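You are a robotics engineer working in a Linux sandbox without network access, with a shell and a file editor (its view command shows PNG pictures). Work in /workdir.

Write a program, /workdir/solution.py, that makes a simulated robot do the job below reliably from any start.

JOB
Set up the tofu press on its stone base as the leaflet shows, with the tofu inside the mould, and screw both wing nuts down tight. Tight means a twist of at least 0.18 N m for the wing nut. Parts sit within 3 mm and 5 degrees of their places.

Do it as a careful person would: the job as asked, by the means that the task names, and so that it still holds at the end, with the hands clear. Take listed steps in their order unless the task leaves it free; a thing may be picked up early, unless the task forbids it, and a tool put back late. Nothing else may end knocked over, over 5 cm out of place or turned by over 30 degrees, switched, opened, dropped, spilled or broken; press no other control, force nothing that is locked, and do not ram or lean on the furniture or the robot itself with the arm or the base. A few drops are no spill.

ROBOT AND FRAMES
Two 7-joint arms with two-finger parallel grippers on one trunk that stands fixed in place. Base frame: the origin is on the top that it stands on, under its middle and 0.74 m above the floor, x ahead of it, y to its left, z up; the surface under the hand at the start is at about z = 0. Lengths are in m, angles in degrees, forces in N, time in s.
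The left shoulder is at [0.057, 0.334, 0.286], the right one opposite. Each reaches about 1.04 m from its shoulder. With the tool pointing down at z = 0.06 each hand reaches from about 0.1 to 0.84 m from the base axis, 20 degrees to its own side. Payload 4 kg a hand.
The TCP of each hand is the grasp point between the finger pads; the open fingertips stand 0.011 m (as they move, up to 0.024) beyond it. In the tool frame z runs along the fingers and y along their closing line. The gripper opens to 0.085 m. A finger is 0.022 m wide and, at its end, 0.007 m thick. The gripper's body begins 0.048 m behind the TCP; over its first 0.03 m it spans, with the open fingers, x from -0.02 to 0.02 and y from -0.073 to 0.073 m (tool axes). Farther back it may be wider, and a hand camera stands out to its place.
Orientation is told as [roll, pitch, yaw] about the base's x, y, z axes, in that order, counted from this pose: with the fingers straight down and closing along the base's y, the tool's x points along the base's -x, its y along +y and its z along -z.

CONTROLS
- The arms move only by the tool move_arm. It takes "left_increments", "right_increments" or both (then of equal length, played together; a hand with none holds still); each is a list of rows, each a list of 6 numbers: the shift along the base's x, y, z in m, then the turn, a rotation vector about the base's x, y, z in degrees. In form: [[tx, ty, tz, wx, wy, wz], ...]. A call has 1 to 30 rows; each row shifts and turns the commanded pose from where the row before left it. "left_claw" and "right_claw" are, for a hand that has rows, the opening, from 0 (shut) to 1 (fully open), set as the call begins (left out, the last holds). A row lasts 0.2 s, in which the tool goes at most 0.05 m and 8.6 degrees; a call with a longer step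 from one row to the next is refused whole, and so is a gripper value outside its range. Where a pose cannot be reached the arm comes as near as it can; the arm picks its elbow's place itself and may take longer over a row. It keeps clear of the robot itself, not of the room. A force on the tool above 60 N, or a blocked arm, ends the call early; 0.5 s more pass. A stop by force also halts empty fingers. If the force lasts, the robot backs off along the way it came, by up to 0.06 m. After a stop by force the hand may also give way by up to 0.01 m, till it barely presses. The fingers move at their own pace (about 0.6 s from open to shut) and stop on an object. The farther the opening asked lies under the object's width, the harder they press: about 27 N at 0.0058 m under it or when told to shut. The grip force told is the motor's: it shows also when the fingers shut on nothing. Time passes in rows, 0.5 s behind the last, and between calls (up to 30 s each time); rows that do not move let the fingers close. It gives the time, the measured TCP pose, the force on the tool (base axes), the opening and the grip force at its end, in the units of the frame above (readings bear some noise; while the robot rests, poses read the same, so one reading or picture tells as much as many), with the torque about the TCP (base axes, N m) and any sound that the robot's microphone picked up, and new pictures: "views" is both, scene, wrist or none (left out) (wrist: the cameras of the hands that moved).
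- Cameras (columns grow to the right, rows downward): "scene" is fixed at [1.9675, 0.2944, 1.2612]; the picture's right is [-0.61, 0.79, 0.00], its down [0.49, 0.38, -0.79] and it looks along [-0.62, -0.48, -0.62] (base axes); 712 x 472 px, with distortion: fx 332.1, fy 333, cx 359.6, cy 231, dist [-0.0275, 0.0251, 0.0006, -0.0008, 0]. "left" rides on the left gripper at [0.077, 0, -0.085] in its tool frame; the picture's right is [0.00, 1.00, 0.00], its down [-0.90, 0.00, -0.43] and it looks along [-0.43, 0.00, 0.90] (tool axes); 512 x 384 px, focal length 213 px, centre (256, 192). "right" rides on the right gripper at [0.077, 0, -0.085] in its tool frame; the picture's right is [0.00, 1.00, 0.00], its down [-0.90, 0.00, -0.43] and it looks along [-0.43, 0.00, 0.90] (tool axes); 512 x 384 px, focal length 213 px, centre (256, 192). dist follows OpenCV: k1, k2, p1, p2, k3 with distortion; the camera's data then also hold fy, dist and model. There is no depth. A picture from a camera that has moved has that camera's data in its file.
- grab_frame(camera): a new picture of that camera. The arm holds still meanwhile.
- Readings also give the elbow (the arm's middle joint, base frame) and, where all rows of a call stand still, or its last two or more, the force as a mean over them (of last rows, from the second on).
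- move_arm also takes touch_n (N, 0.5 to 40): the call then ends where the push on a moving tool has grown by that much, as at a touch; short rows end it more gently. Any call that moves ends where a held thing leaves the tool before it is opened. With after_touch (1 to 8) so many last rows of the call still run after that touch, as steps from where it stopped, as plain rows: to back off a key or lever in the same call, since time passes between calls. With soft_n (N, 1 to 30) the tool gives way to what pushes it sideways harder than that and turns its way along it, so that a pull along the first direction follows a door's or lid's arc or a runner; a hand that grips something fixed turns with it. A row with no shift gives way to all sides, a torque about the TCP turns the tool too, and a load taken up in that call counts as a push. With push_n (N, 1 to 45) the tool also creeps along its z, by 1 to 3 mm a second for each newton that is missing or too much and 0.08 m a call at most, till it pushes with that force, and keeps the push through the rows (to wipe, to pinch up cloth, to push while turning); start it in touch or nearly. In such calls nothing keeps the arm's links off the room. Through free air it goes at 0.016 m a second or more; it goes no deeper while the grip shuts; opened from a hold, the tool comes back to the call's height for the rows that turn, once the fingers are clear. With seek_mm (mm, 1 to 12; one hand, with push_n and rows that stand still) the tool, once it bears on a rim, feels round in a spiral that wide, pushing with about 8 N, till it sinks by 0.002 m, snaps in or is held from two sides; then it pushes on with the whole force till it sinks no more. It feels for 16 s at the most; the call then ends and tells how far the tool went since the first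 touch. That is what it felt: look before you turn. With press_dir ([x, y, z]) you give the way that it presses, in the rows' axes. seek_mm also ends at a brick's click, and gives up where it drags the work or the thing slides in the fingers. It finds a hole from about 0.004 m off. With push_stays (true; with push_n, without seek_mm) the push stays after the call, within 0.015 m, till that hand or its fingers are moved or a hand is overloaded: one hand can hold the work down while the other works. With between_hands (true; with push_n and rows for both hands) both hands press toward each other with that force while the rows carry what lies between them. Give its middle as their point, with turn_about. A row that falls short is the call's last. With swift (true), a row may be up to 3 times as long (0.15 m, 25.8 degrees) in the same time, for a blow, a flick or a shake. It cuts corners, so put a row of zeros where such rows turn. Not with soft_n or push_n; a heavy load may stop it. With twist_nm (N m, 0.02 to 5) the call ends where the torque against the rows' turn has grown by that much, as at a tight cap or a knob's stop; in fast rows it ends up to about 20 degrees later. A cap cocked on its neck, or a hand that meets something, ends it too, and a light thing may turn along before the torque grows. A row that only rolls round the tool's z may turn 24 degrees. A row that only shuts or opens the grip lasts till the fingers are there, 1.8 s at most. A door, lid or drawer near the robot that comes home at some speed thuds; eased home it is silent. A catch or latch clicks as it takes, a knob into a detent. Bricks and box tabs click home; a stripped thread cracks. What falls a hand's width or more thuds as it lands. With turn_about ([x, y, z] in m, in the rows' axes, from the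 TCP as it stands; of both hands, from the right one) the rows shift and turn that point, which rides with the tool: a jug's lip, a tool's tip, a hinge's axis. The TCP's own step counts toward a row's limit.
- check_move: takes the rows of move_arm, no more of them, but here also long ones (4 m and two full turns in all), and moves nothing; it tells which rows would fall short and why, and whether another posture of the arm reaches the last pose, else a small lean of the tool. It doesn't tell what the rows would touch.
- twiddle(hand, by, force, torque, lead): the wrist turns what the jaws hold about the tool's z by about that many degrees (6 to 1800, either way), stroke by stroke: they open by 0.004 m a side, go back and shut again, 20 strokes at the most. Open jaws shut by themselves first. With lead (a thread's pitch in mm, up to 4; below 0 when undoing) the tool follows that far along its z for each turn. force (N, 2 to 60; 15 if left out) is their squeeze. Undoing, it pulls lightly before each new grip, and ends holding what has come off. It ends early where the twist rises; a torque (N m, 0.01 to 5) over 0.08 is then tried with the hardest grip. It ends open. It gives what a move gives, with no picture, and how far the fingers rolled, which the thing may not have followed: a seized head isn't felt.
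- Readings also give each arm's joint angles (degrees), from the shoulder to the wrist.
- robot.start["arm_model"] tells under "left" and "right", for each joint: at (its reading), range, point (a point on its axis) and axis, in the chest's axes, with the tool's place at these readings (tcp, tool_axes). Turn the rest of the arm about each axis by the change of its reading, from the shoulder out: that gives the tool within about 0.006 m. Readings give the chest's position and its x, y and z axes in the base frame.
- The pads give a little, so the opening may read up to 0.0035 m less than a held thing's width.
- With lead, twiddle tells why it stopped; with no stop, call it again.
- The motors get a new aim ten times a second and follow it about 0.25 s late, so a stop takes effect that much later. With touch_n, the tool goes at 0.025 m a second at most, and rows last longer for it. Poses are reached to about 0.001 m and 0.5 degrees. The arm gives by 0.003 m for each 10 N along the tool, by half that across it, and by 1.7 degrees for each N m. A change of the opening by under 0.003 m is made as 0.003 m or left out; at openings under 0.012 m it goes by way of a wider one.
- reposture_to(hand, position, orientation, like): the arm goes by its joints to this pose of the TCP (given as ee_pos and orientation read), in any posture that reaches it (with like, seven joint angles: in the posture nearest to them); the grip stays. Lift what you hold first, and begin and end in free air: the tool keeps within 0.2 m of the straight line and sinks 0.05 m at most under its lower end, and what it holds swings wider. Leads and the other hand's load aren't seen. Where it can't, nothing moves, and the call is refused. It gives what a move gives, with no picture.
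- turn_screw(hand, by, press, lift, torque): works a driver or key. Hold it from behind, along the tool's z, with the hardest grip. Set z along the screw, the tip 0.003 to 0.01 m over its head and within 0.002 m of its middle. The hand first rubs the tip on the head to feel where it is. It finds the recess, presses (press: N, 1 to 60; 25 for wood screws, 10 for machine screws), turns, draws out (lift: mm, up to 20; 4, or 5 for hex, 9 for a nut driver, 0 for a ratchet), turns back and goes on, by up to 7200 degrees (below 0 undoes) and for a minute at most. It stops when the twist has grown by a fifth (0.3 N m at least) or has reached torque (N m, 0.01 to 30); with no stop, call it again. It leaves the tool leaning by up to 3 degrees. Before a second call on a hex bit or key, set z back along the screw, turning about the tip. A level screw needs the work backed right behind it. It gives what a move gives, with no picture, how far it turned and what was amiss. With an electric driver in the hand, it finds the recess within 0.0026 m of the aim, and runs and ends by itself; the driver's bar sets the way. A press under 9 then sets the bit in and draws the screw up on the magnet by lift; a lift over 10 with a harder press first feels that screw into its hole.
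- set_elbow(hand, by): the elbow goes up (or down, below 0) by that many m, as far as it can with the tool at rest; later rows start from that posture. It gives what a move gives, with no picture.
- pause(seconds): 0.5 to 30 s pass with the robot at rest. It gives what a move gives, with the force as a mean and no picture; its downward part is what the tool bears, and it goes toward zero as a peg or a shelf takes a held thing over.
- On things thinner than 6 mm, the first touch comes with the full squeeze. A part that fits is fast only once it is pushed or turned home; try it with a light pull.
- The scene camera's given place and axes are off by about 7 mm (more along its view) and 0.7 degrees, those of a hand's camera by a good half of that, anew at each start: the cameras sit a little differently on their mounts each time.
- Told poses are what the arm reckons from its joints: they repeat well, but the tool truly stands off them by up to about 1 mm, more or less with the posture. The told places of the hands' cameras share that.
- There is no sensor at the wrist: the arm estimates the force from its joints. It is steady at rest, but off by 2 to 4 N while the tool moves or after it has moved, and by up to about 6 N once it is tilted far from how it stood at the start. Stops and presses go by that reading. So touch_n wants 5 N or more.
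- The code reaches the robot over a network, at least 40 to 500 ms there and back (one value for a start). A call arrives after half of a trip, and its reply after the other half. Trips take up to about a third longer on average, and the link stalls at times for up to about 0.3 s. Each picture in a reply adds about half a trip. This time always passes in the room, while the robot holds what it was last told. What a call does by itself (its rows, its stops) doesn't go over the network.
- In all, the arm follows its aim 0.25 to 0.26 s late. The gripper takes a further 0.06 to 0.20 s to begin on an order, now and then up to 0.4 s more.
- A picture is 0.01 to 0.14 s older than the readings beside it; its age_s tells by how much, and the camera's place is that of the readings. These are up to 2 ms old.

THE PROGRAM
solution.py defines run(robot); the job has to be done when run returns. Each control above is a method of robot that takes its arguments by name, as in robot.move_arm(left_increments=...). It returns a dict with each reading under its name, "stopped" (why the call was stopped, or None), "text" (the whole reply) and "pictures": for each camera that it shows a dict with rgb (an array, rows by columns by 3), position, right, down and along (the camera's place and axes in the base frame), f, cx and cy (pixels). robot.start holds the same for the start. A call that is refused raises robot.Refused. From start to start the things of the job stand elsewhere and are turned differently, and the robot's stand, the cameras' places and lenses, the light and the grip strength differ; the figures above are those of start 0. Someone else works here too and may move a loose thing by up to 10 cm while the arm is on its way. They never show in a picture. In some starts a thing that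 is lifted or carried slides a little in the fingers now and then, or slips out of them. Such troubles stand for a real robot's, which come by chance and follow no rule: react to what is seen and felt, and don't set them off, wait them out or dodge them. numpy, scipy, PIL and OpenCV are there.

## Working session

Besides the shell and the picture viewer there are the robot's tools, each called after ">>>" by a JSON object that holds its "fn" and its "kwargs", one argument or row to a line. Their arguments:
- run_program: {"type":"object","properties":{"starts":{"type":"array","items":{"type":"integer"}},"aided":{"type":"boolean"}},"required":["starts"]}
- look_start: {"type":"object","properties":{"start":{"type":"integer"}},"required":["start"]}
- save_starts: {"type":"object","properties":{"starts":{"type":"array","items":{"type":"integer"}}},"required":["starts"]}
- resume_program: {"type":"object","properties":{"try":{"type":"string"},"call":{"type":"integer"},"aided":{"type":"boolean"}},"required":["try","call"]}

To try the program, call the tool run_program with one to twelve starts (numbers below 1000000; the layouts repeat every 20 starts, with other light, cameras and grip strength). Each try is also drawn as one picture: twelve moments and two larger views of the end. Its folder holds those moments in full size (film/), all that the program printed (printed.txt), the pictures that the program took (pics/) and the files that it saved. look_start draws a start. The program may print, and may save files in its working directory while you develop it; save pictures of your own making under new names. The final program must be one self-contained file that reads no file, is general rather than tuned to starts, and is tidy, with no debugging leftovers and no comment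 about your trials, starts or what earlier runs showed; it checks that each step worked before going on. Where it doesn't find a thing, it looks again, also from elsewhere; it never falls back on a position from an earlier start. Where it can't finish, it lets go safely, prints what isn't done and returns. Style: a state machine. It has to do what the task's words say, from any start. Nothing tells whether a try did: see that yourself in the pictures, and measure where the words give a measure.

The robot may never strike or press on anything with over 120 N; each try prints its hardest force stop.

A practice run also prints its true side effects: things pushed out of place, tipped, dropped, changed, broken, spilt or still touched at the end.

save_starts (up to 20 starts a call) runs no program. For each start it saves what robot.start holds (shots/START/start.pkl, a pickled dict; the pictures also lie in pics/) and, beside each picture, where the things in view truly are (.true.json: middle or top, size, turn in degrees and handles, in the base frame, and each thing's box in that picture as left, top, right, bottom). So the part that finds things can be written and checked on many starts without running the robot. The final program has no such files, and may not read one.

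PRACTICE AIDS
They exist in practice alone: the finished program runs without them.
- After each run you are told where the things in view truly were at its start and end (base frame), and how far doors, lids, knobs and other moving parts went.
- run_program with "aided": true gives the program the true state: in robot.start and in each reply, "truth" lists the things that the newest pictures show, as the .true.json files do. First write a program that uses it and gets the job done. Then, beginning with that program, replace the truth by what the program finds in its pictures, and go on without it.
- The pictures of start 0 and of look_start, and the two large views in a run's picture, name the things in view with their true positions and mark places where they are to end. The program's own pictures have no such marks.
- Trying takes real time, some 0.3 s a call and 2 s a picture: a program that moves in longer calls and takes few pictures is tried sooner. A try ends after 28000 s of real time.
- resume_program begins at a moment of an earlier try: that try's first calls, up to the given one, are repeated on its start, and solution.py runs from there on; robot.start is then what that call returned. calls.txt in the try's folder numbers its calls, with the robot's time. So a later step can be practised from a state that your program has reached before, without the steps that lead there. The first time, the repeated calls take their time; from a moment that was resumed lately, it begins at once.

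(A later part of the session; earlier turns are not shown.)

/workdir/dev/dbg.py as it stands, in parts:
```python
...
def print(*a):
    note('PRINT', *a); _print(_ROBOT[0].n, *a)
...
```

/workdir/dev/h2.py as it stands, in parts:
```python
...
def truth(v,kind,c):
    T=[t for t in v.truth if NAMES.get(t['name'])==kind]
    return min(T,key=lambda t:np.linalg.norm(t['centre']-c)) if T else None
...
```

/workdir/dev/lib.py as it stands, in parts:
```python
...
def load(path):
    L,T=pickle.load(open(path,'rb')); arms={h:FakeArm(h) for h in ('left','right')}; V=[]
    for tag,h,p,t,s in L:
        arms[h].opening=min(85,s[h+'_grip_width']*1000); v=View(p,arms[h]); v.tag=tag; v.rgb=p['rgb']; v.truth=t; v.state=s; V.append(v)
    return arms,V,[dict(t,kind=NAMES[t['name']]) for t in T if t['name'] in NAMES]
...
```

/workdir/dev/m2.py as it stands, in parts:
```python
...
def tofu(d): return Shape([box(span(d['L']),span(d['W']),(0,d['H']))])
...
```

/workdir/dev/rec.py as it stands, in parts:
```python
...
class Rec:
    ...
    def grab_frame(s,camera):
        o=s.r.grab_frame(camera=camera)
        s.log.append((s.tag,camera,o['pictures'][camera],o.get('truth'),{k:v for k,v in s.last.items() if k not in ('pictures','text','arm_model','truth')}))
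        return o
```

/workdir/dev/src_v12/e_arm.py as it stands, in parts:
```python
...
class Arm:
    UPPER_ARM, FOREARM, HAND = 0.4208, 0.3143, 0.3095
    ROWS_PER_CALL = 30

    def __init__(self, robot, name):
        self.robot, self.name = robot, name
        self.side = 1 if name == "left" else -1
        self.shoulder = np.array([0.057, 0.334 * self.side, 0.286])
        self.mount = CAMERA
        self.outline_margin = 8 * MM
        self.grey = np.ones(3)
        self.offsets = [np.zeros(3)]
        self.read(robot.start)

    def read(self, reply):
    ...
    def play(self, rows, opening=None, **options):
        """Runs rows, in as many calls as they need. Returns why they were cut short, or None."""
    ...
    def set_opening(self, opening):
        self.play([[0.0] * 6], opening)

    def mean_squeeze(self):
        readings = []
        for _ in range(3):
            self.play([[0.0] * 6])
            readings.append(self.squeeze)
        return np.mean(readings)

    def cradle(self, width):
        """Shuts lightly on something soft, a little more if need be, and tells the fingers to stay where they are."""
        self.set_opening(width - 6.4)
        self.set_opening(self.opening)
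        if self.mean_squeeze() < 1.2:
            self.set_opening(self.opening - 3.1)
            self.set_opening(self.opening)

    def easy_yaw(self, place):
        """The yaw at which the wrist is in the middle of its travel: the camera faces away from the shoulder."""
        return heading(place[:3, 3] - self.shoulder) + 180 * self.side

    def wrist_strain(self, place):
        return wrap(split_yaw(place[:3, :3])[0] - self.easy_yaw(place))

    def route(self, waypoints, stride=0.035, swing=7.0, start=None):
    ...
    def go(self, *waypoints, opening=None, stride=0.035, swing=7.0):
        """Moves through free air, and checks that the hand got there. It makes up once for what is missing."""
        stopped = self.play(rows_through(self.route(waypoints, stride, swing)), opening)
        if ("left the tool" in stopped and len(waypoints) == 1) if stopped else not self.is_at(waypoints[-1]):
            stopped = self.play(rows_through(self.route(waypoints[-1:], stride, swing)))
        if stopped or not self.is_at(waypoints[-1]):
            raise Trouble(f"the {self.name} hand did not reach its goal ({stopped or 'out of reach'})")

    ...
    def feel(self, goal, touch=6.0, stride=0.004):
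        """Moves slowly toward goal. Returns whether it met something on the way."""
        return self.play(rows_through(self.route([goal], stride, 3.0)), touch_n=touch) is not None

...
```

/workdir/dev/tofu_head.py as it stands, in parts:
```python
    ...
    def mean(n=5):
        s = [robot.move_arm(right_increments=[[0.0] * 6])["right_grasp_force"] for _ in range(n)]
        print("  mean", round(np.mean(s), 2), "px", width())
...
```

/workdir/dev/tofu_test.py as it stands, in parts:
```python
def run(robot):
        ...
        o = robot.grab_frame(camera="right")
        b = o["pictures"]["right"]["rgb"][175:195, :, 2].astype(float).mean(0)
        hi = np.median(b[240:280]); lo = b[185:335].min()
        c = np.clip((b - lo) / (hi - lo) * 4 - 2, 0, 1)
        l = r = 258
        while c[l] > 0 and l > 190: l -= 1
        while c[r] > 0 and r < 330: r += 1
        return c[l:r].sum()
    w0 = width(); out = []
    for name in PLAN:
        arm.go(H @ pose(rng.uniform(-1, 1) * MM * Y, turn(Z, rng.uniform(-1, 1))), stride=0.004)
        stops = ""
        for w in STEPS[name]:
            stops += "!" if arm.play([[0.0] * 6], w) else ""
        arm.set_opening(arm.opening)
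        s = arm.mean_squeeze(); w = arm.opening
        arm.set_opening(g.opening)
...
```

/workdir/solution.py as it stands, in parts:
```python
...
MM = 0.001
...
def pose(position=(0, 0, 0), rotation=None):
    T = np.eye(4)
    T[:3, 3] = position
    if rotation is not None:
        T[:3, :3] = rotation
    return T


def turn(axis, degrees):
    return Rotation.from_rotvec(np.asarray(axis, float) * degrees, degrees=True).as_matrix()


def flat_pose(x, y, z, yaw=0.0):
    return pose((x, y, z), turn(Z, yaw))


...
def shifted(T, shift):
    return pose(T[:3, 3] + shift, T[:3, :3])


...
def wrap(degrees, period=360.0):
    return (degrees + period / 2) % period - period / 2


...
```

```bash
cd /workdir && python - <<'E'
s=open('src/e_arm.py').read()
a=s.index("    def cradle(self, width):"); b=s.index("    def easy_yaw")
s=s[:a]+'''    def cradle(self, width):
        """Shuts on something soft as lightly as will hold it. After a grip that is too weak it opens and goes deeper."""
        wide = self.opening
        for attempt in range(5):
            if attempt:
                self.set_opening(wide)
            self.set_opening(width - 4.8 - 0.5 * attempt)
            self.set_opening(self.opening)
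            squeeze = self.mean_squeeze()
            note("cradle", attempt, width, self.opening, squeeze)
            if squeeze > self.SOFT_HOLD:
                break
            width = min(width, self.opening + squeeze / self.SOFT_STIFFNESS)

'''+s[b:]
s=s.replace("""    ROWS_PER_CALL = 30
""","""    ROWS_PER_CALL = 30
    # The squeeze (N) that holds the tofu, and by how much it grows for each mm that the tofu gives.
    SOFT_HOLD, SOFT_STIFFNESS = 1.75, 0.48
""")
s=s.replace("        for _ in range(3):\n            self.play([[0.0] * 6])","        for _ in range(4):\n            self.play([[0.0] * 6])")
s=s.replace("Shuts on something soft as lightly as will hold it. After a grip that is too weak it opens and goes deeper.","Shuts on something soft as lightly as will hold it. If the grip is too weak, it opens and goes deeper.")
open('src/e_arm.py','w').write(s)
s=open('dev/tofu_test.py').read()
i=s.index("    w0 = width(); out = []")
s=s[:i]+'''    def truth():
        return [t for t in robot.grab_frame(camera="right")["truth"] if t["name"] == "block of tofu"][0]
    w0 = np.mean([width(), width()]); out = []
    for k in range(TRIALS):
        arm.go(H @ pose(rng.uniform(-1, 1) * MM * Y + rng.uniform(-2, 2) * MM * X, turn(Z, rng.uniform(-1, 1))), stride=0.004)
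        _N.clear(); arm.cradle(52)
        low = arm.pose; z0 = truth()["centre"][2] - arm.pose[2, 3]
        arm.play([[0, 0, 0.006, 0, 0, 0]] * 3 + [[0, 0, 0.02, 0, 0, 0], [0, 0.02, 0, 0, 0, 7], [0, -0.02, 0, 0, 0, -7], [0, 0, -0.02, 0, 0, 0]])
        t = truth(); slide = (z0 - t["centre"][2] + arm.pose[2, 3]) * 1000
        arm.feel(shifted(low, max(slide, 0) * MM * Z), touch=5)
        arm.set_opening(g.opening)
        t = truth()
        if t["tilt"] > 5: out.append("TILT"); break
        P2 = flat_pose(t["centre"][0], t["centre"][1], P[2, 3], yaw + wrap(t["yaw"] - yaw, 180)); H = P2 @ g.hand
        arm.go(H, stride=0.004)
        out.append(f"{len(_N)}x {_N[-1][3]:.1f}/{_N[-1][4]:.1f} s{slide:.0f} w{52 * width() / w0:.1f}")
    print(" | ".join(out))
_N = []
def note(*a): _N.append(a)
TRIALS = 9
'''
open('dev/tofu_test4.py','w').write(s)
E
cat src/a_*.py src/b_*.py src/c_*.py src/d_*.py src/e_*.py src/f_*.py src/g_*.py dev/tofu_test4.py > solution.py && python -c "import solution"
```

```text
(no output)
```

>>> {"fn": "run_program", "kwargs": {
  "starts": [211,215,217,218,333,216,205,214],
  "aided": true
}}

```text
start 211: the program ran to its end; ended at 331 s after 301 calls; force stops 0; side effects: tofu curd broken; picture: runs/080_start211/film.png
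truly, at the start (base frame, m): stone press base middle [0.501, 0.067, 0.076], turned -145.0 degrees; drain board middle [0.584, -0.218, 0.019], turned 90.0 degrees; block of tofu middle [0.472, -0.268, 0.023], turned 90.0 degrees; pressing board middle [0.391, -0.268, 0.024], turned 90.0 degrees; round pressure block middle [0.49, -0.175, 0.023], turned 2.0 degrees; press crossbar middle [0.475, 0.45, 0.02], turned -180.0 degrees; long mould board middle [0.49, 0.33, 0.035], turned 90.0 degrees; short mould board middle [0.59, 0.33, 0.035], turned 90.0 degrees; long mould board middle [0.44, 0.33, 0.035], turned 90.0 degrees; short mould board middle [0.54, 0.33, 0.035], turned 90.0 degrees; wing nut middle [0.361, -0.146, 0.014], turned -175.0 degrees; wing nut middle [0.342, 0.308, 0.014], turned -135.0 degrees; mould board tray middle [0.475, 0.365, 0.009], turned 90.0 degrees; tofu press leaflet middle [0.189, -0.041, 0.133], turned 93.0 degrees; tofu tray middle [0.504, -0.218, 0.007], turned 90.0 degrees; patchwork cloth middle [0.271, 0.633, 0.024], its own corners [[0.268, 0.645, 0.006], [0.3, 0.749, 0.006], [0.241, 0.596, 0.031], [0.302, 0.58, 0.014]], 15% lying open
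truly, at the end (base frame, m): stone press base middle [0.501, 0.067, 0.076], turned -145.0 degrees; drain board middle [0.584, -0.218, 0.019], turned 90.0 degrees; block of tofu middle [0.481, -0.265, 0.023], turned 90.0 degrees; pressing board middle [0.391, -0.268, 0.024], turned 90.0 degrees; round pressure block middle [0.49, -0.175, 0.023], turned 2.0 degrees; press crossbar middle [0.475, 0.45, 0.02], turned -180.0 degrees; long mould board middle [0.49, 0.33, 0.035], turned 90.0 degrees; short mould board middle [0.59, 0.33, 0.035], turned 90.0 degrees; long mould board middle [0.44, 0.33, 0.035], turned 90.0 degrees; short mould board middle [0.54, 0.33, 0.035], turned 90.0 degrees; wing nut middle [0.361, -0.146, 0.014], turned -175.0 degrees; wing nut middle [0.342, 0.308, 0.014], turned -135.0 degrees; tofu tray middle [0.504, -0.218, 0.007], turned 90.0 degrees; mould board tray middle [0.475, 0.365, 0.009], turned 90.0 degrees; red lunch tier middle [0.405, -0.306, -0.216], turned 90.0 degrees; blue lunch tier middle [0.4, -0.15, -0.221], turned 90.0 degrees
4x 41.1/4.7 s0 w49.0 | 3x 40.5/4.6 s-0 w48.5 | 3x 42.0/1.8 s1 w46.3 | 4x 38.1/5.3 s0 w45.2 | 3x 40.5/1.9 s-1 w45.0 | 5x 38.7/0.9 s15 w41.2 | 4x 33.6/6.6 s1 w41.4 | 3x 36.0/3.1 s0 w41.4 | 3x 36.3/2.8 s0 w41.2

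start 215: the program ran to its end; ended at 172 s after 162 calls; force stops 0; side effects: none; picture: runs/080_start215/film.png
truly, at the start (base frame, m): stone press base middle [0.496, -0.025, 0.076], turned -150.0 degrees; drain board middle [0.563, -0.315, 0.019], turned 95.0 degrees; block of tofu middle [0.456, -0.376, 0.023], turned 95.0 degrees; pressing board middle [0.376, -0.383, 0.024], turned 95.0 degrees; round pressure block middle [0.442, -0.256, 0.023], turned 95.0 degrees; press crossbar middle [0.477, 0.356, 0.02], turned 179.0 degrees; long mould board middle [0.49, 0.236, 0.035], turned 89.0 degrees; short mould board middle [0.59, 0.234, 0.035], turned 89.0 degrees; long mould board middle [0.44, 0.236, 0.035], turned 89.0 degrees; short mould board middle [0.54, 0.235, 0.035], turned 89.0 degrees; wing nut middle [0.269, -0.324, 0.009], turned 148.0 degrees; wing nut middle [0.346, 0.17, 0.014], turned 37.0 degrees; mould board tray middle [0.475, 0.271, 0.009], turned 89.0 degrees; tofu press leaflet middle [0.192, -0.03, 0.133], turned 92.0 degrees; tofu tray middle [0.483, -0.323, 0.007], turned 95.0 degrees
truly, at the end (base frame, m): stone press base middle [0.496, -0.025, 0.076], turned -150.0 degrees; drain board middle [0.552, -0.287, 0.019], turned 96.0 degrees; block of tofu middle [0.462, -0.375, 0.023], turned 92.0 degrees; pressing board middle [0.376, -0.383, 0.024], turned 95.0 degrees; round pressure block middle [0.442, -0.257, 0.023], turned 95.0 degrees; press crossbar middle [0.477, 0.356, 0.02], turned 179.0 degrees; long mould board middle [0.49, 0.236, 0.035], turned 89.0 degrees; short mould board middle [0.59, 0.234, 0.035], turned 89.0 degrees; long mould board middle [0.44, 0.236, 0.035], turned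 89.0 degrees; short mould board middle [0.54, 0.235, 0.035], turned 89.0 degrees; wing nut middle [0.269, -0.324, 0.009], turned 148.0 degrees; wing nut middle [0.346, 0.17, 0.014], turned 37.0 degrees; tofu tray middle [0.483, -0.323, 0.007], turned 95.0 degrees; mould board tray middle [0.475, 0.271, 0.009], turned 89.0 degrees; tofu press leaflet middle [0.192, -0.03, 0.133], turned 92.0 degrees
2x 45.6/3.0 s1 w51.7 | 1x 48.0/1.9 s0 w52.2 | 1x 47.1/3.1 s0 w52.2 | 1x 45.9/2.7 s0 w51.7 | 2x 46.5/2.8 s1 w52.4 | 1x 48.0/2.1 s-0 w52.0 | 1x 46.5/2.4 s-0 w52.3 | 1x 47.7/2.0 s0 w52.6 | 2x 46.5/2.8 s1 w52.1

start 217: the program ran to its end; ended at 204 s after 204 calls; force stops 0; side effects: tofu curd broken; picture: runs/080_start217/film.png
truly, at the start (base frame, m): stone press base middle [0.566, 0.017, 0.076], turned 56.0 degrees; drain board middle [0.611, -0.284, 0.019], turned 91.0 degrees; block of tofu middle [0.5, -0.336, 0.023], turned 91.0 degrees; pressing board middle [0.419, -0.337, 0.024], turned 91.0 degrees; round pressure block middle [0.495, -0.216, 0.023], turned 91.0 degrees; press crossbar middle [0.525, 0.4, 0.02], turned -180.0 degrees; long mould board middle [0.54, 0.28, 0.035], turned 90.0 degrees; short mould board middle [0.64, 0.28, 0.035], turned 90.0 degrees; long mould board middle [0.49, 0.28, 0.035], turned 90.0 degrees; short mould board middle [0.59, 0.28, 0.035], turned 90.0 degrees; wing nut middle [0.417, -0.217, 0.017], turned 91.0 degrees; wing nut middle [0.398, 0.206, 0.014], turned 132.0 degrees; tofu press leaflet middle [0.242, 0.03, 0.133], turned 88.0 degrees; mould board tray middle [0.525, 0.315, 0.009], turned 90.0 degrees; tofu tray middle [0.531, -0.285, 0.007], turned 91.0 degrees
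truly, at the end (base frame, m): stone press base middle [0.566, 0.017, 0.076], turned 56.0 degrees; drain board middle [0.611, -0.284, 0.019], turned 91.0 degrees; block of tofu middle [0.498, -0.338, 0.023], turned 91.0 degrees; pressing board middle [0.418, -0.337, 0.024], turned 91.0 degrees; round pressure block middle [0.494, -0.216, 0.023], turned 91.0 degrees; press crossbar middle [0.525, 0.4, 0.02], turned -180.0 degrees; long mould board middle [0.54, 0.28, 0.035], turned 90.0 degrees; short mould board middle [0.64, 0.28, 0.035], turned 90.0 degrees; long mould board middle [0.49, 0.28, 0.035], turned 90.0 degrees; short mould board middle [0.59, 0.28, 0.035], turned 90.0 degrees; wing nut middle [0.416, -0.217, 0.017], turned 91.0 degrees; wing nut middle [0.398, 0.206, 0.014], turned 132.0 degrees; tofu tray middle [0.531, -0.285, 0.007], turned 91.0 degrees; tofu press leaflet middle [0.242, 0.03, 0.133], turned 88.0 degrees; mould board tray middle [0.525, 0.315, 0.009], turned 90.0 degrees
2x 46.8/2.4 s-1 w52.1 | 1x 46.3/2.4 s-1 w51.9 | 1x 48.1/1.8 s0 w51.6 | 1x 46.8/2.0 s-0 w51.8 | 3x 41.6/3.0 s1 w47.1 | 3x 42.4/3.2 s-0 w48.0 | 2x 42.4/2.8 s0 w47.2 | 3x 41.6/2.8 s-0 w47.6 | 2x 42.4/1.8 s1 w47.3

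start 218: the program ran to its end; ended at 134 s after 162 calls; force stops 0; side effects: none; picture: runs/080_start218/film.png
truly, at the start (base frame, m): stone press base middle [0.527, 0.053, 0.076], turned -8.0 degrees; drain board middle [0.628, -0.284, 0.019], turned 91.0 degrees; block of tofu middle [0.517, -0.336, 0.023], turned 91.0 degrees; pressing board middle [0.436, -0.337, 0.024], turned 91.0 degrees; round pressure block middle [0.3, -0.37, 0.018], turned -34.0 degrees; press crossbar middle [0.525, 0.4, 0.02], turned -180.0 degrees; long mould board middle [0.54, 0.28, 0.035], turned 90.0 degrees; short mould board middle [0.64, 0.28, 0.035], turned 90.0 degrees; long mould board middle [0.49, 0.28, 0.035], turned 90.0 degrees; short mould board middle [0.59, 0.28, 0.035], turned 90.0 degrees; wing nut middle [0.449, -0.194, 0.014], turned -87.0 degrees; wing nut middle [0.391, 0.25, 0.014], turned -123.0 degrees; tofu press leaflet middle [0.244, 0.039, 0.133], turned 91.0 degrees; mould board tray middle [0.525, 0.315, 0.009], turned 90.0 degrees; tofu tray middle [0.548, -0.285, 0.007], turned 91.0 degrees
truly, at the end (base frame, m): stone press base middle [0.527, 0.053, 0.076], turned -8.0 degrees; drain board middle [0.628, -0.284, 0.019], turned 91.0 degrees; block of tofu middle [0.512, -0.336, 0.023], turned 92.0 degrees; pressing board middle [0.436, -0.337, 0.024], turned 91.0 degrees; round pressure block middle [0.3, -0.37, 0.018], turned -34.0 degrees; press crossbar middle [0.525, 0.4, 0.02], turned -180.0 degrees; long mould board middle [0.54, 0.28, 0.035], turned 90.0 degrees; short mould board middle [0.64, 0.28, 0.035], turned 90.0 degrees; long mould board middle [0.49, 0.28, 0.035], turned 90.0 degrees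; short mould board middle [0.59, 0.28, 0.035], turned 90.0 degrees; wing nut middle [0.449, -0.192, 0.014], turned -87.0 degrees; wing nut middle [0.391, 0.25, 0.014], turned -123.0 degrees; tofu tray middle [0.548, -0.285, 0.007], turned 91.0 degrees; lunch box tray middle [0.395, -0.42, -0.233], turned 90.0 degrees; tofu press leaflet middle [0.244, 0.039, 0.133], turned 91.0 degrees; mould board tray middle [0.525, 0.315, 0.009], turned 90.0 degrees
2x 46.8/2.6 s0 w52.0 | 1x 46.1/2.5 s-0 w51.6 | 1x 46.3/2.4 s0 w51.8 | 2x 46.8/2.8 s1 w52.1 | 1x 48.0/2.2 s0 w51.6 | 1x 47.6/2.3 s-0 w51.6 | 2x 46.8/2.9 s-0 w51.7 | 1x 48.0/2.7 s1 w52.1 | 1x 46.3/2.8 s0 w52.1

start 333: the program ran to its end; ended at 155 s after 140 calls; force stops 0; side effects: none; picture: runs/080_start333/film.png
truly, at the start (base frame, m): stone press base middle [0.532, 0.034, 0.076], turned -12.0 degrees; drain board middle [0.605, -0.225, 0.019], turned 90.0 degrees; block of tofu middle [0.493, -0.275, 0.023], turned 90.0 degrees; pressing board middle [0.412, -0.275, 0.024], turned 90.0 degrees; round pressure block middle [0.49, -0.155, 0.023], turned 90.0 degrees; press crossbar middle [0.535, 0.44, 0.02], turned -1.0 degrees; long mould board middle [0.54, 0.33, 0.035], turned 90.0 degrees; short mould board middle [0.64, 0.33, 0.035], turned 90.0 degrees; long mould board middle [0.49, 0.33, 0.035], turned 90.0 degrees; short mould board middle [0.59, 0.33, 0.035], turned 90.0 degrees; wing nut middle [0.307, -0.191, 0.009], turned -88.0 degrees; wing nut middle [0.427, 0.306, 0.014], turned -169.0 degrees; tofu tray middle [0.525, -0.225, 0.007], turned 90.0 degrees; mould board tray middle [0.525, 0.365, 0.009], turned 90.0 degrees; tofu press leaflet middle [0.244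, 0.069, 0.133], turned 90.0 degrees; patchwork cloth middle [0.321, 0.633, 0.024], its own corners [[0.318, 0.645, 0.006], [0.35, 0.749, 0.006], [0.291, 0.596, 0.031], [0.352, 0.58, 0.014]], 15% lying open
truly, at the end (base frame, m): stone press base middle [0.532, 0.034, 0.076], turned -12.0 degrees; drain board middle [0.605, -0.225, 0.019], turned 90.0 degrees; block of tofu middle [0.496, -0.274, 0.023], turned 90.0 degrees; pressing board middle [0.412, -0.275, 0.024], turned 90.0 degrees; round pressure block middle [0.49, -0.155, 0.023], turned 90.0 degrees; press crossbar middle [0.535, 0.44, 0.02], turned -1.0 degrees; long mould board middle [0.54, 0.33, 0.035], turned 90.0 degrees; short mould board middle [0.64, 0.33, 0.035], turned 90.0 degrees; long mould board middle [0.49, 0.33, 0.035], turned 90.0 degrees; short mould board middle [0.59, 0.33, 0.035], turned 90.0 degrees; wing nut middle [0.307, -0.191, 0.009], turned -88.0 degrees; wing nut middle [0.427, 0.306, 0.014], turned -169.0 degrees; tofu tray middle [0.525, -0.225, 0.007], turned 90.0 degrees; mould board tray middle [0.525, 0.365, 0.009], turned 90.0 degrees; tofu press leaflet middle [0.244, 0.069, 0.133], turned 90.0 degrees; patchwork cloth middle [0.321, 0.633, 0.024], its own corners [[0.318, 0.645, 0.006], [0.35, 0.749, 0.006], [0.291, 0.596, 0.031], [0.352, 0.58, 0.014]], 15% lying open
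1x 46.4/2.5 s0 w52.2 | 1x 46.8/2.1 s-0 w52.2 | 1x 45.6/3.3 s-0 w52.2 | 1x 45.6/2.9 s-0 w52.1 | 1x 46.8/3.3 s1 w51.7 | 1x 45.6/3.8 s0 w52.2 | 1x 45.2/3.6 s-0 w52.4 | 1x 46.0/3.1 s1 w51.8 | 1x 45.2/3.2 s0 w51.7

start 216: the program ran to its end; ended at 195 s after 196 calls; force stops 0; side effects: none; picture: runs/080_start216/film.png
truly, at the start (base frame, m): stone press base middle [0.467, 0.009, 0.076], turned -156.0 degrees; drain board middle [0.567, -0.27, 0.019], turned 91.0 degrees; block of tofu middle [0.456, -0.322, 0.023], turned 91.0 degrees; pressing board middle [0.375, -0.323, 0.024], turned 91.0 degrees; round pressure block middle [0.451, -0.202, 0.023], turned 91.0 degrees; press crossbar middle [0.494, 0.41, 0.02], turned -15.0 degrees; long mould board middle [0.49, 0.28, 0.035], turned 90.0 degrees; short mould board middle [0.59, 0.28, 0.035], turned 90.0 degrees; long mould board middle [0.44, 0.28, 0.035], turned 90.0 degrees; short mould board middle [0.54, 0.28, 0.035], turned 90.0 degrees; wing nut middle [0.343, -0.218, 0.014], turned -180.0 degrees; wing nut middle [0.358, 0.304, 0.014], turned -104.0 degrees; mould board tray middle [0.475, 0.315, 0.009], turned 90.0 degrees; tofu tray middle [0.487, -0.271, 0.007], turned 91.0 degrees; tofu press leaflet middle [0.192, 0.02, 0.133], turned 88.0 degrees; patchwork cloth middle [0.271, 0.583, 0.024], its own corners [[0.268, 0.595, 0.006], [0.3, 0.699, 0.006], [0.241, 0.546, 0.031], [0.302, 0.53, 0.014]], 15% lying open
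truly, at the end (base frame, m): stone press base middle [0.467, 0.009, 0.076], turned -156.0 degrees; drain board middle [0.567, -0.27, 0.019], turned 91.0 degrees; block of tofu middle [0.458, -0.321, 0.023], turned 93.0 degrees; pressing board middle [0.374, -0.323, 0.024], turned 91.0 degrees; round pressure block middle [0.451, -0.202, 0.023], turned 91.0 degrees; press crossbar middle [0.494, 0.41, 0.02], turned -15.0 degrees; long mould board middle [0.49, 0.28, 0.035], turned 90.0 degrees; short mould board middle [0.59, 0.28, 0.035], turned 90.0 degrees; long mould board middle [0.44, 0.28, 0.035], turned 90.0 degrees; short mould board middle [0.54, 0.28, 0.035], turned 90.0 degrees; wing nut middle [0.343, -0.218, 0.014], turned -180.0 degrees; wing nut middle [0.358, 0.304, 0.014], turned -104.0 degrees; tofu tray middle [0.487, -0.271, 0.007], turned 91.0 degrees; mould board tray middle [0.475, 0.315, 0.009], turned 90.0 degrees; patchwork cloth middle [0.271, 0.583, 0.024], its own corners [[0.268, 0.595, 0.006], [0.3, 0.699, 0.006], [0.241, 0.546, 0.031], [0.302, 0.53, 0.014]], 15% lying open; tofu press leaflet middle [0.192, 0.02, 0.133], turned 88.0 degrees
2x 46.7/2.1 s0 w52.4 | 1x 43.2/4.6 s-0 w51.8 | 2x 46.7/2.1 s-0 w51.1 | 2x 47.2/2.1 s0 w52.0 | 3x 47.6/2.3 s3 w51.4 | 1x 48.0/2.5 s1 w51.8 | 2x 46.7/2.2 s-0 w51.9 | 2x 46.7/2.0 s0 w51.7 | 2x 46.0/2.5 s0 w52.3

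start 205: the program ran to its end; ended at 212 s after 197 calls; force stops 0; side effects: none; picture: runs/080_start205/film.png
truly, at the start (base frame, m): stone press base middle [0.512, 0.013, 0.076], turned -166.0 degrees; drain board middle [0.603, -0.258, 0.019], turned 102.0 degrees; block of tofu middle [0.504, -0.33, 0.023], turned 102.0 degrees; pressing board middle [0.296, -0.265, 0.019], turned -168.0 degrees; round pressure block middle [0.476, -0.214, 0.023], turned 102.0 degrees; press crossbar middle [0.525, 0.4, 0.02], turned -180.0 degrees; long mould board middle [0.54, 0.28, 0.035], turned 90.0 degrees; short mould board middle [0.64, 0.28, 0.035], turned 90.0 degrees; long mould board middle [0.49, 0.28, 0.035], turned 90.0 degrees; short mould board middle [0.59, 0.28, 0.035], turned 90.0 degrees; wing nut middle [0.407, -0.197, 0.014], turned 117.0 degrees; wing nut middle [0.298, 0.286, 0.009], turned 40.0 degrees; tofu press leaflet middle [0.24, 0.02, 0.133], turned 90.0 degrees; mould board tray middle [0.525, 0.315, 0.009], turned 90.0 degrees; tofu tray middle [0.525, -0.275, 0.007], turned 102.0 degrees
truly, at the end (base frame, m): stone press base middle [0.512, 0.013, 0.076], turned -166.0 degrees; drain board middle [0.603, -0.258, 0.019], turned 102.0 degrees; block of tofu middle [0.506, -0.33, 0.023], turned 101.0 degrees; pressing board middle [0.296, -0.265, 0.019], turned -168.0 degrees; round pressure block middle [0.476, -0.214, 0.023], turned 102.0 degrees; press crossbar middle [0.525, 0.4, 0.02], turned -180.0 degrees; long mould board middle [0.54, 0.28, 0.035], turned 90.0 degrees; short mould board middle [0.64, 0.28, 0.035], turned 90.0 degrees; long mould board middle [0.49, 0.28, 0.035], turned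 90.0 degrees; short mould board middle [0.59, 0.28, 0.035], turned 90.0 degrees; wing nut middle [0.407, -0.197, 0.014], turned 117.0 degrees; wing nut middle [0.298, 0.286, 0.009], turned 40.0 degrees; tofu tray middle [0.525, -0.275, 0.007], turned 102.0 degrees; tofu press leaflet middle [0.24, 0.02, 0.133], turned 90.0 degrees; mould board tray middle [0.525, 0.315, 0.009], turned 90.0 degrees
2x 46.9/2.4 s-0 w52.3 | 2x 45.6/3.1 s-0 w51.7 | 2x 46.9/2.4 s0 w51.5 | 1x 46.9/2.3 s1 w51.9 | 1x 46.9/2.1 s0 w51.9 | 3x 42.8/3.8 s-0 w50.0 | 2x 43.5/2.7 s-0 w49.8 | 2x 43.5/2.4 s-1 w49.6 | 2x 43.5/3.1 s1 w50.1

start 214: the program ran to its end; ended at 153 s after 183 calls; force stops 0; side effects: none; picture: runs/080_start214/film.png
truly, at the start (base frame, m): stone press base middle [0.56, -0.064, 0.076], turned -25.0 degrees; drain board middle [0.624, -0.367, 0.019], turned 89.0 degrees; block of tofu middle [0.511, -0.415, 0.023], turned 89.0 degrees; pressing board middle [0.335, -0.372, 0.019], turned -119.0 degrees; round pressure block middle [0.516, -0.262, 0.023], turned -99.0 degrees; press crossbar middle [0.525, 0.3, 0.02], turned -180.0 degrees; long mould board middle [0.54, 0.18, 0.035], turned 90.0 degrees; short mould board middle [0.64, 0.18, 0.035], turned 90.0 degrees; long mould board middle [0.49, 0.18, 0.035], turned 90.0 degrees; short mould board middle [0.59, 0.18, 0.035], turned 90.0 degrees; wing nut middle [0.451, -0.328, 0.014], turned 103.0 degrees; wing nut middle [0.441, 0.238, 0.014], turned 6.0 degrees; mould board tray middle [0.525, 0.215, 0.009], turned 90.0 degrees; tofu press leaflet middle [0.234, -0.07, 0.133], turned 94.0 degrees; tofu tray middle [0.544, -0.365, 0.007], turned 89.0 degrees; patchwork cloth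 middle [0.32, 0.483, 0.024], its own corners [[0.317, 0.495, 0.006], [0.35, 0.599, 0.006], [0.291, 0.447, 0.031], [0.352, 0.43, 0.014]], 15% lying open
truly, at the end (base frame, m): stone press base middle [0.56, -0.064, 0.076], turned -25.0 degrees; drain board middle [0.624, -0.367, 0.019], turned 89.0 degrees; block of tofu middle [0.514, -0.418, 0.023], turned 88.0 degrees; pressing board middle [0.335, -0.372, 0.019], turned -119.0 degrees; round pressure block middle [0.516, -0.263, 0.023], turned -99.0 degrees; press crossbar middle [0.525, 0.3, 0.02], turned -180.0 degrees; long mould board middle [0.54, 0.18, 0.035], turned 90.0 degrees; short mould board middle [0.64, 0.18, 0.035], turned 90.0 degrees; long mould board middle [0.49, 0.18, 0.035], turned 90.0 degrees; short mould board middle [0.59, 0.18, 0.035], turned 90.0 degrees; wing nut middle [0.45, -0.325, 0.014], turned 103.0 degrees; wing nut middle [0.441, 0.238, 0.014], turned 6.0 degrees; tofu tray middle [0.544, -0.366, 0.007], turned 89.0 degrees; mould board tray middle [0.525, 0.215, 0.009], turned 90.0 degrees; tofu press leaflet middle [0.234, -0.07, 0.133], turned 94.0 degrees; patchwork cloth middle [0.32, 0.483, 0.024], its own corners [[0.317, 0.495, 0.006], [0.35, 0.599, 0.006], [0.291, 0.447, 0.031], [0.352, 0.43, 0.014]], 15% lying open
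2x 47.4/2.5 s-0 w52.1 | 1x 47.7/1.8 s0 w52.0 | 1x 46.1/2.7 s0 w51.7 | 2x 46.4/2.2 s0 w51.8 | 2x 47.4/1.8 s-0 w51.7 | 1x 47.7/1.8 s-0 w51.9 | 2x 46.1/2.6 s1 w51.9 | 2x 46.7/2.3 s-0 w51.9 | 2x 46.1/2.5 s1 w52.1
```

```bash
cd /workdir && python - <<'E'
import pickle,glob,numpy as np
for f in sorted(glob.glob('runs/079*/tofu.pkl')):
    L=pickle.load(open(f,'rb'))
    print(f.split('/')[1])
    for nm in ('KJ' if '211' not in f else 'KJHA'):
        print('  ',nm,' '.join(f"{'!'*s}{d:.1f}/{F:.1f}({W-now:+.1f})" for n,W,now,s,d,F,o in L if n==nm))
E
```

```text
079_start211
   K 6.3/2.8(-0.1) 5.2/2.1(+0.6) 5.0/2.5(+0.1) 6.3/3.3(+0.2) !2.7/1.1(+0.3) 5.7/3.5(-0.2) 5.3/2.8(+0.0) 5.0/2.9(-0.0) 5.7/2.7(+0.3) !4.1/2.2(-0.1)
   J !5.4/1.9(-0.2) !4.4/1.8(-0.3) !2.5/2.8(+0.4) !4.2/1.4(-0.3) 6.5/3.6(-0.2) 5.7/2.6(+0.0) 4.1/2.3(-0.3) 6.2/4.0(-0.0) !1.9/5.4(-0.4) !7.8/11.7(-0.2)
   H 6.7/4.0(+0.1) !4.8/1.7(+0.7) 7.0/3.6(+0.8) 7.1/4.1(-0.1) !4.5/1.8(+0.3) !1.8/0.3(-0.5) 6.8/4.4(+0.3) 4.8/2.7(+0.2) 6.8/4.1(+0.2) 6.2/3.3(+0.3)
   A !4.9/2.0(+1.0) !5.6/1.6(+1.1) 7.0/4.6(-0.5) !5.4/3.4(+0.6) !6.3/18.3(+0.7) !3.3/1.9(+0.7) !3.2/0.8(+0.9) 7.1/5.0(+0.0) 7.0/6.2(-0.3) !3.9/0.9(+1.2)
079_start212
   K 3.9/1.3(+0.1) 4.2/1.8(+0.3) !3.9/2.2(-0.0) 3.9/1.9(+0.3) !4.2/1.7(-0.0) 4.2/2.2(+0.2) 3.9/2.4(+0.2) 4.0/2.5(+0.4) 3.9/1.6(+0.1) 4.1/1.5(+0.2)
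   J 4.2/1.8(-0.2) 4.1/2.2(-0.2) 4.0/2.3(+0.1) 3.6/0.8(+0.3) 4.4/2.5(-0.1) !4.0/1.2(+0.1) 4.2/2.4(-0.5) 4.0/1.9(+0.0) 4.1/1.7(+0.4) 3.9/2.2(-0.4)
079_start215
   K 4.0/3.2(+0.3) 4.6/2.5(+0.4) !4.4/2.3(-0.2) 4.2/2.0(-0.3) !3.9/2.6(-0.4) 4.5/2.5(+0.1) 1.9/7.4(+0.1) 4.2/2.4(-0.0) 4.3/3.1(+0.0) 4.2/2.4(+0.2)
   J 6.6/3.4(-0.0) !4.7/1.3(+1.7) 4.4/2.3(-0.2) 4.0/1.8(+0.2) 4.3/2.4(+0.1) 4.2/2.3(+0.0) !4.1/2.1(-0.1) 3.2/0.5(+1.5) !4.0/2.2(-0.2) 3.9/2.0(-0.2)
079_start217
   K !4.1/0.3(+1.0) 4.2/2.2(-0.1) 4.5/2.1(+0.1) 4.3/1.6(+0.8) 2.2/0.1(+0.7) 3.9/2.9(+0.0) 4.4/2.0(-0.0) 4.3/2.1(+0.4) 4.2/1.9(+0.1) 4.1/2.2(+0.1)
   J 4.2/1.9(-0.3) 4.2/2.0(+0.1) 4.3/2.5(+0.2) 5.0/2.1(+0.7) 4.2/2.0(-0.3) 3.8/1.9(-0.3) 4.4/2.1(+0.6) 4.0/2.5(+0.0) 4.2/2.3(-0.3) 3.9/2.2(+0.1)
079_start218
   K 5.7/2.5(+0.6) 3.8/2.9(-0.6) 5.6/3.1(+0.3) 4.2/3.0(-0.6) !3.9/1.8(+0.2) 4.2/1.8(-0.4) 4.2/2.6(-0.8) 4.2/2.9(-0.2) 4.0/2.7(-0.2) !3.6/2.6(+0.0)
   J 4.3/2.8(-0.4) 4.6/2.1(-0.1) 4.1/2.5(-0.3) 4.8/2.5(-0.0) 4.1/2.5(-0.3) 4.0/2.3(+0.2) 4.3/2.2(+0.3) 4.5/2.4(+0.2) 3.7/1.8(+0.4) 4.6/2.9(+0.1)
079_start333
   K 5.6/2.9(-0.4) 6.4/3.2(+0.1) 5.5/3.0(-0.1) 6.2/3.3(-0.6) 6.0/3.3(+0.0) 6.5/3.3(+0.2) 6.4/3.5(+0.2) 6.0/3.1(+0.4) 4.5/2.2(+0.1) 4.9/2.4(+0.6)
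   J 6.0/3.4(+0.0) 6.1/3.8(-0.5) 5.3/2.5(-0.4) 5.6/2.9(+0.5) 6.4/3.2(-0.3) 5.3/2.9(-0.2) 4.6/2.4(+0.1) 5.3/3.1(+0.0) 5.8/3.4(-0.3) 5.1/3.3(-0.2)
```

```bash
cd /workdir && python - <<'E'
s=open('src/e_arm.py').read()
a=s.index("    def cradle(self, width):"); b=s.index("    def easy_yaw")
s=s[:a]+'''    def cradle(self, width):
        """Shuts on something soft as lightly as will hold it. If the grip is too weak, it opens and goes deeper."""
        wide = self.opening
        for attempt in range(11):
            if attempt:
                self.set_opening(wide - 1.7 * (attempt % 3))
            self.set_opening(width - 4.7 - 0.3 * attempt)
            self.set_opening(self.opening)
            squeeze = self.mean_squeeze()
            note("cradle", attempt, width, self.opening, squeeze)
            if squeeze > self.SOFT_HOLD:
                break

'''+s[b:]
s=s.replace("""    # The squeeze (N) that holds the tofu, and by how much it grows for each mm that the tofu gives.
    SOFT_HOLD, SOFT_STIFFNESS = 1.75, 0.48
""","""    # The squeeze (N) that is enough to carry the tofu.
    SOFT_HOLD = 1.55
""")
open('src/e_arm.py','w').write(s)
s=open('dev/tofu_test.py').read()
i=s.index("    w0 = width(); out = []")
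s=s[:i]+'''    def truth():
        return [t for t in robot.grab_frame(camera="right")["truth"] if t["name"] == "block of tofu"][0]
    w0 = np.mean([width(), width()]); out = []; W = 52; hist = [52]; log = []
    for k in range(TRIALS):
        arm.go(H @ pose(rng.uniform(-1, 1) * MM * Y + rng.uniform(-2, 2) * MM * X, turn(Z, rng.uniform(-1, 1))), stride=0.004)
        _N.clear(); arm.cradle(W); slide = None
        if _N[-1][4] < 1.85:
            low = arm.pose; z0 = truth()["centre"][2] - arm.pose[2, 3]
            arm.play([[0, 0, 0.006, 0, 0, 0]] * 3 + [[0, 0, 0.02, 0, 0, 0], [0, 0.02, 0, 0, 0, 7], [0, -0.02, 0, 0, 0, -7], [0, 0, -0.02, 0, 0, 0]])
            t = truth(); slide = (z0 - t["centre"][2] + arm.pose[2, 3]) * 1000
            arm.feel(shifted(low, max(slide, 0) * MM * Z), touch=5)
            arm.set_opening(W + 9.2)
            t = truth()
            if t["tilt"] > 5: out.append("TILT"); break
            P2 = flat_pose(t["centre"][0], t["centre"][1], P[2, 3], yaw + wrap(t["yaw"] - yaw, 180)); H = P2 @ g.hand
            arm.go(H, stride=0.004)
        else:
            arm.set_opening(W + 9.2)
        now = 52 * width() / w0
        if now < W - 0.7: now = (now + 52 * width() / w0) / 2
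        log.append((len(_N), _N[-1][4], slide, W - now))
        if now < W - 0.9: hist = []
        hist.append(now); W = min(52, np.median(hist[-3:]))
    print("end", round(W, 1), "tries", "".join(str(min(l[0], 9)) for l in log), "dents", [round(float(l[3]), 1) for l in log if l[3] > 0.8],
          "slides", " ".join(f"{l[1]:.1f}N:{l[2]:.0f}" for l in log if l[2] is not None), out)
_N = []
def note(*a): _N.append(a)
TRIALS = 24
'''
open('dev/tofu_test4.py','w').write(s)
E
cat src/a_*.py src/b_*.py src/c_*.py src/d_*.py src/e_*.py src/f_*.py src/g_*.py dev/tofu_test4.py > solution.py && python -c "import solution"
```

```text
(no output)
```

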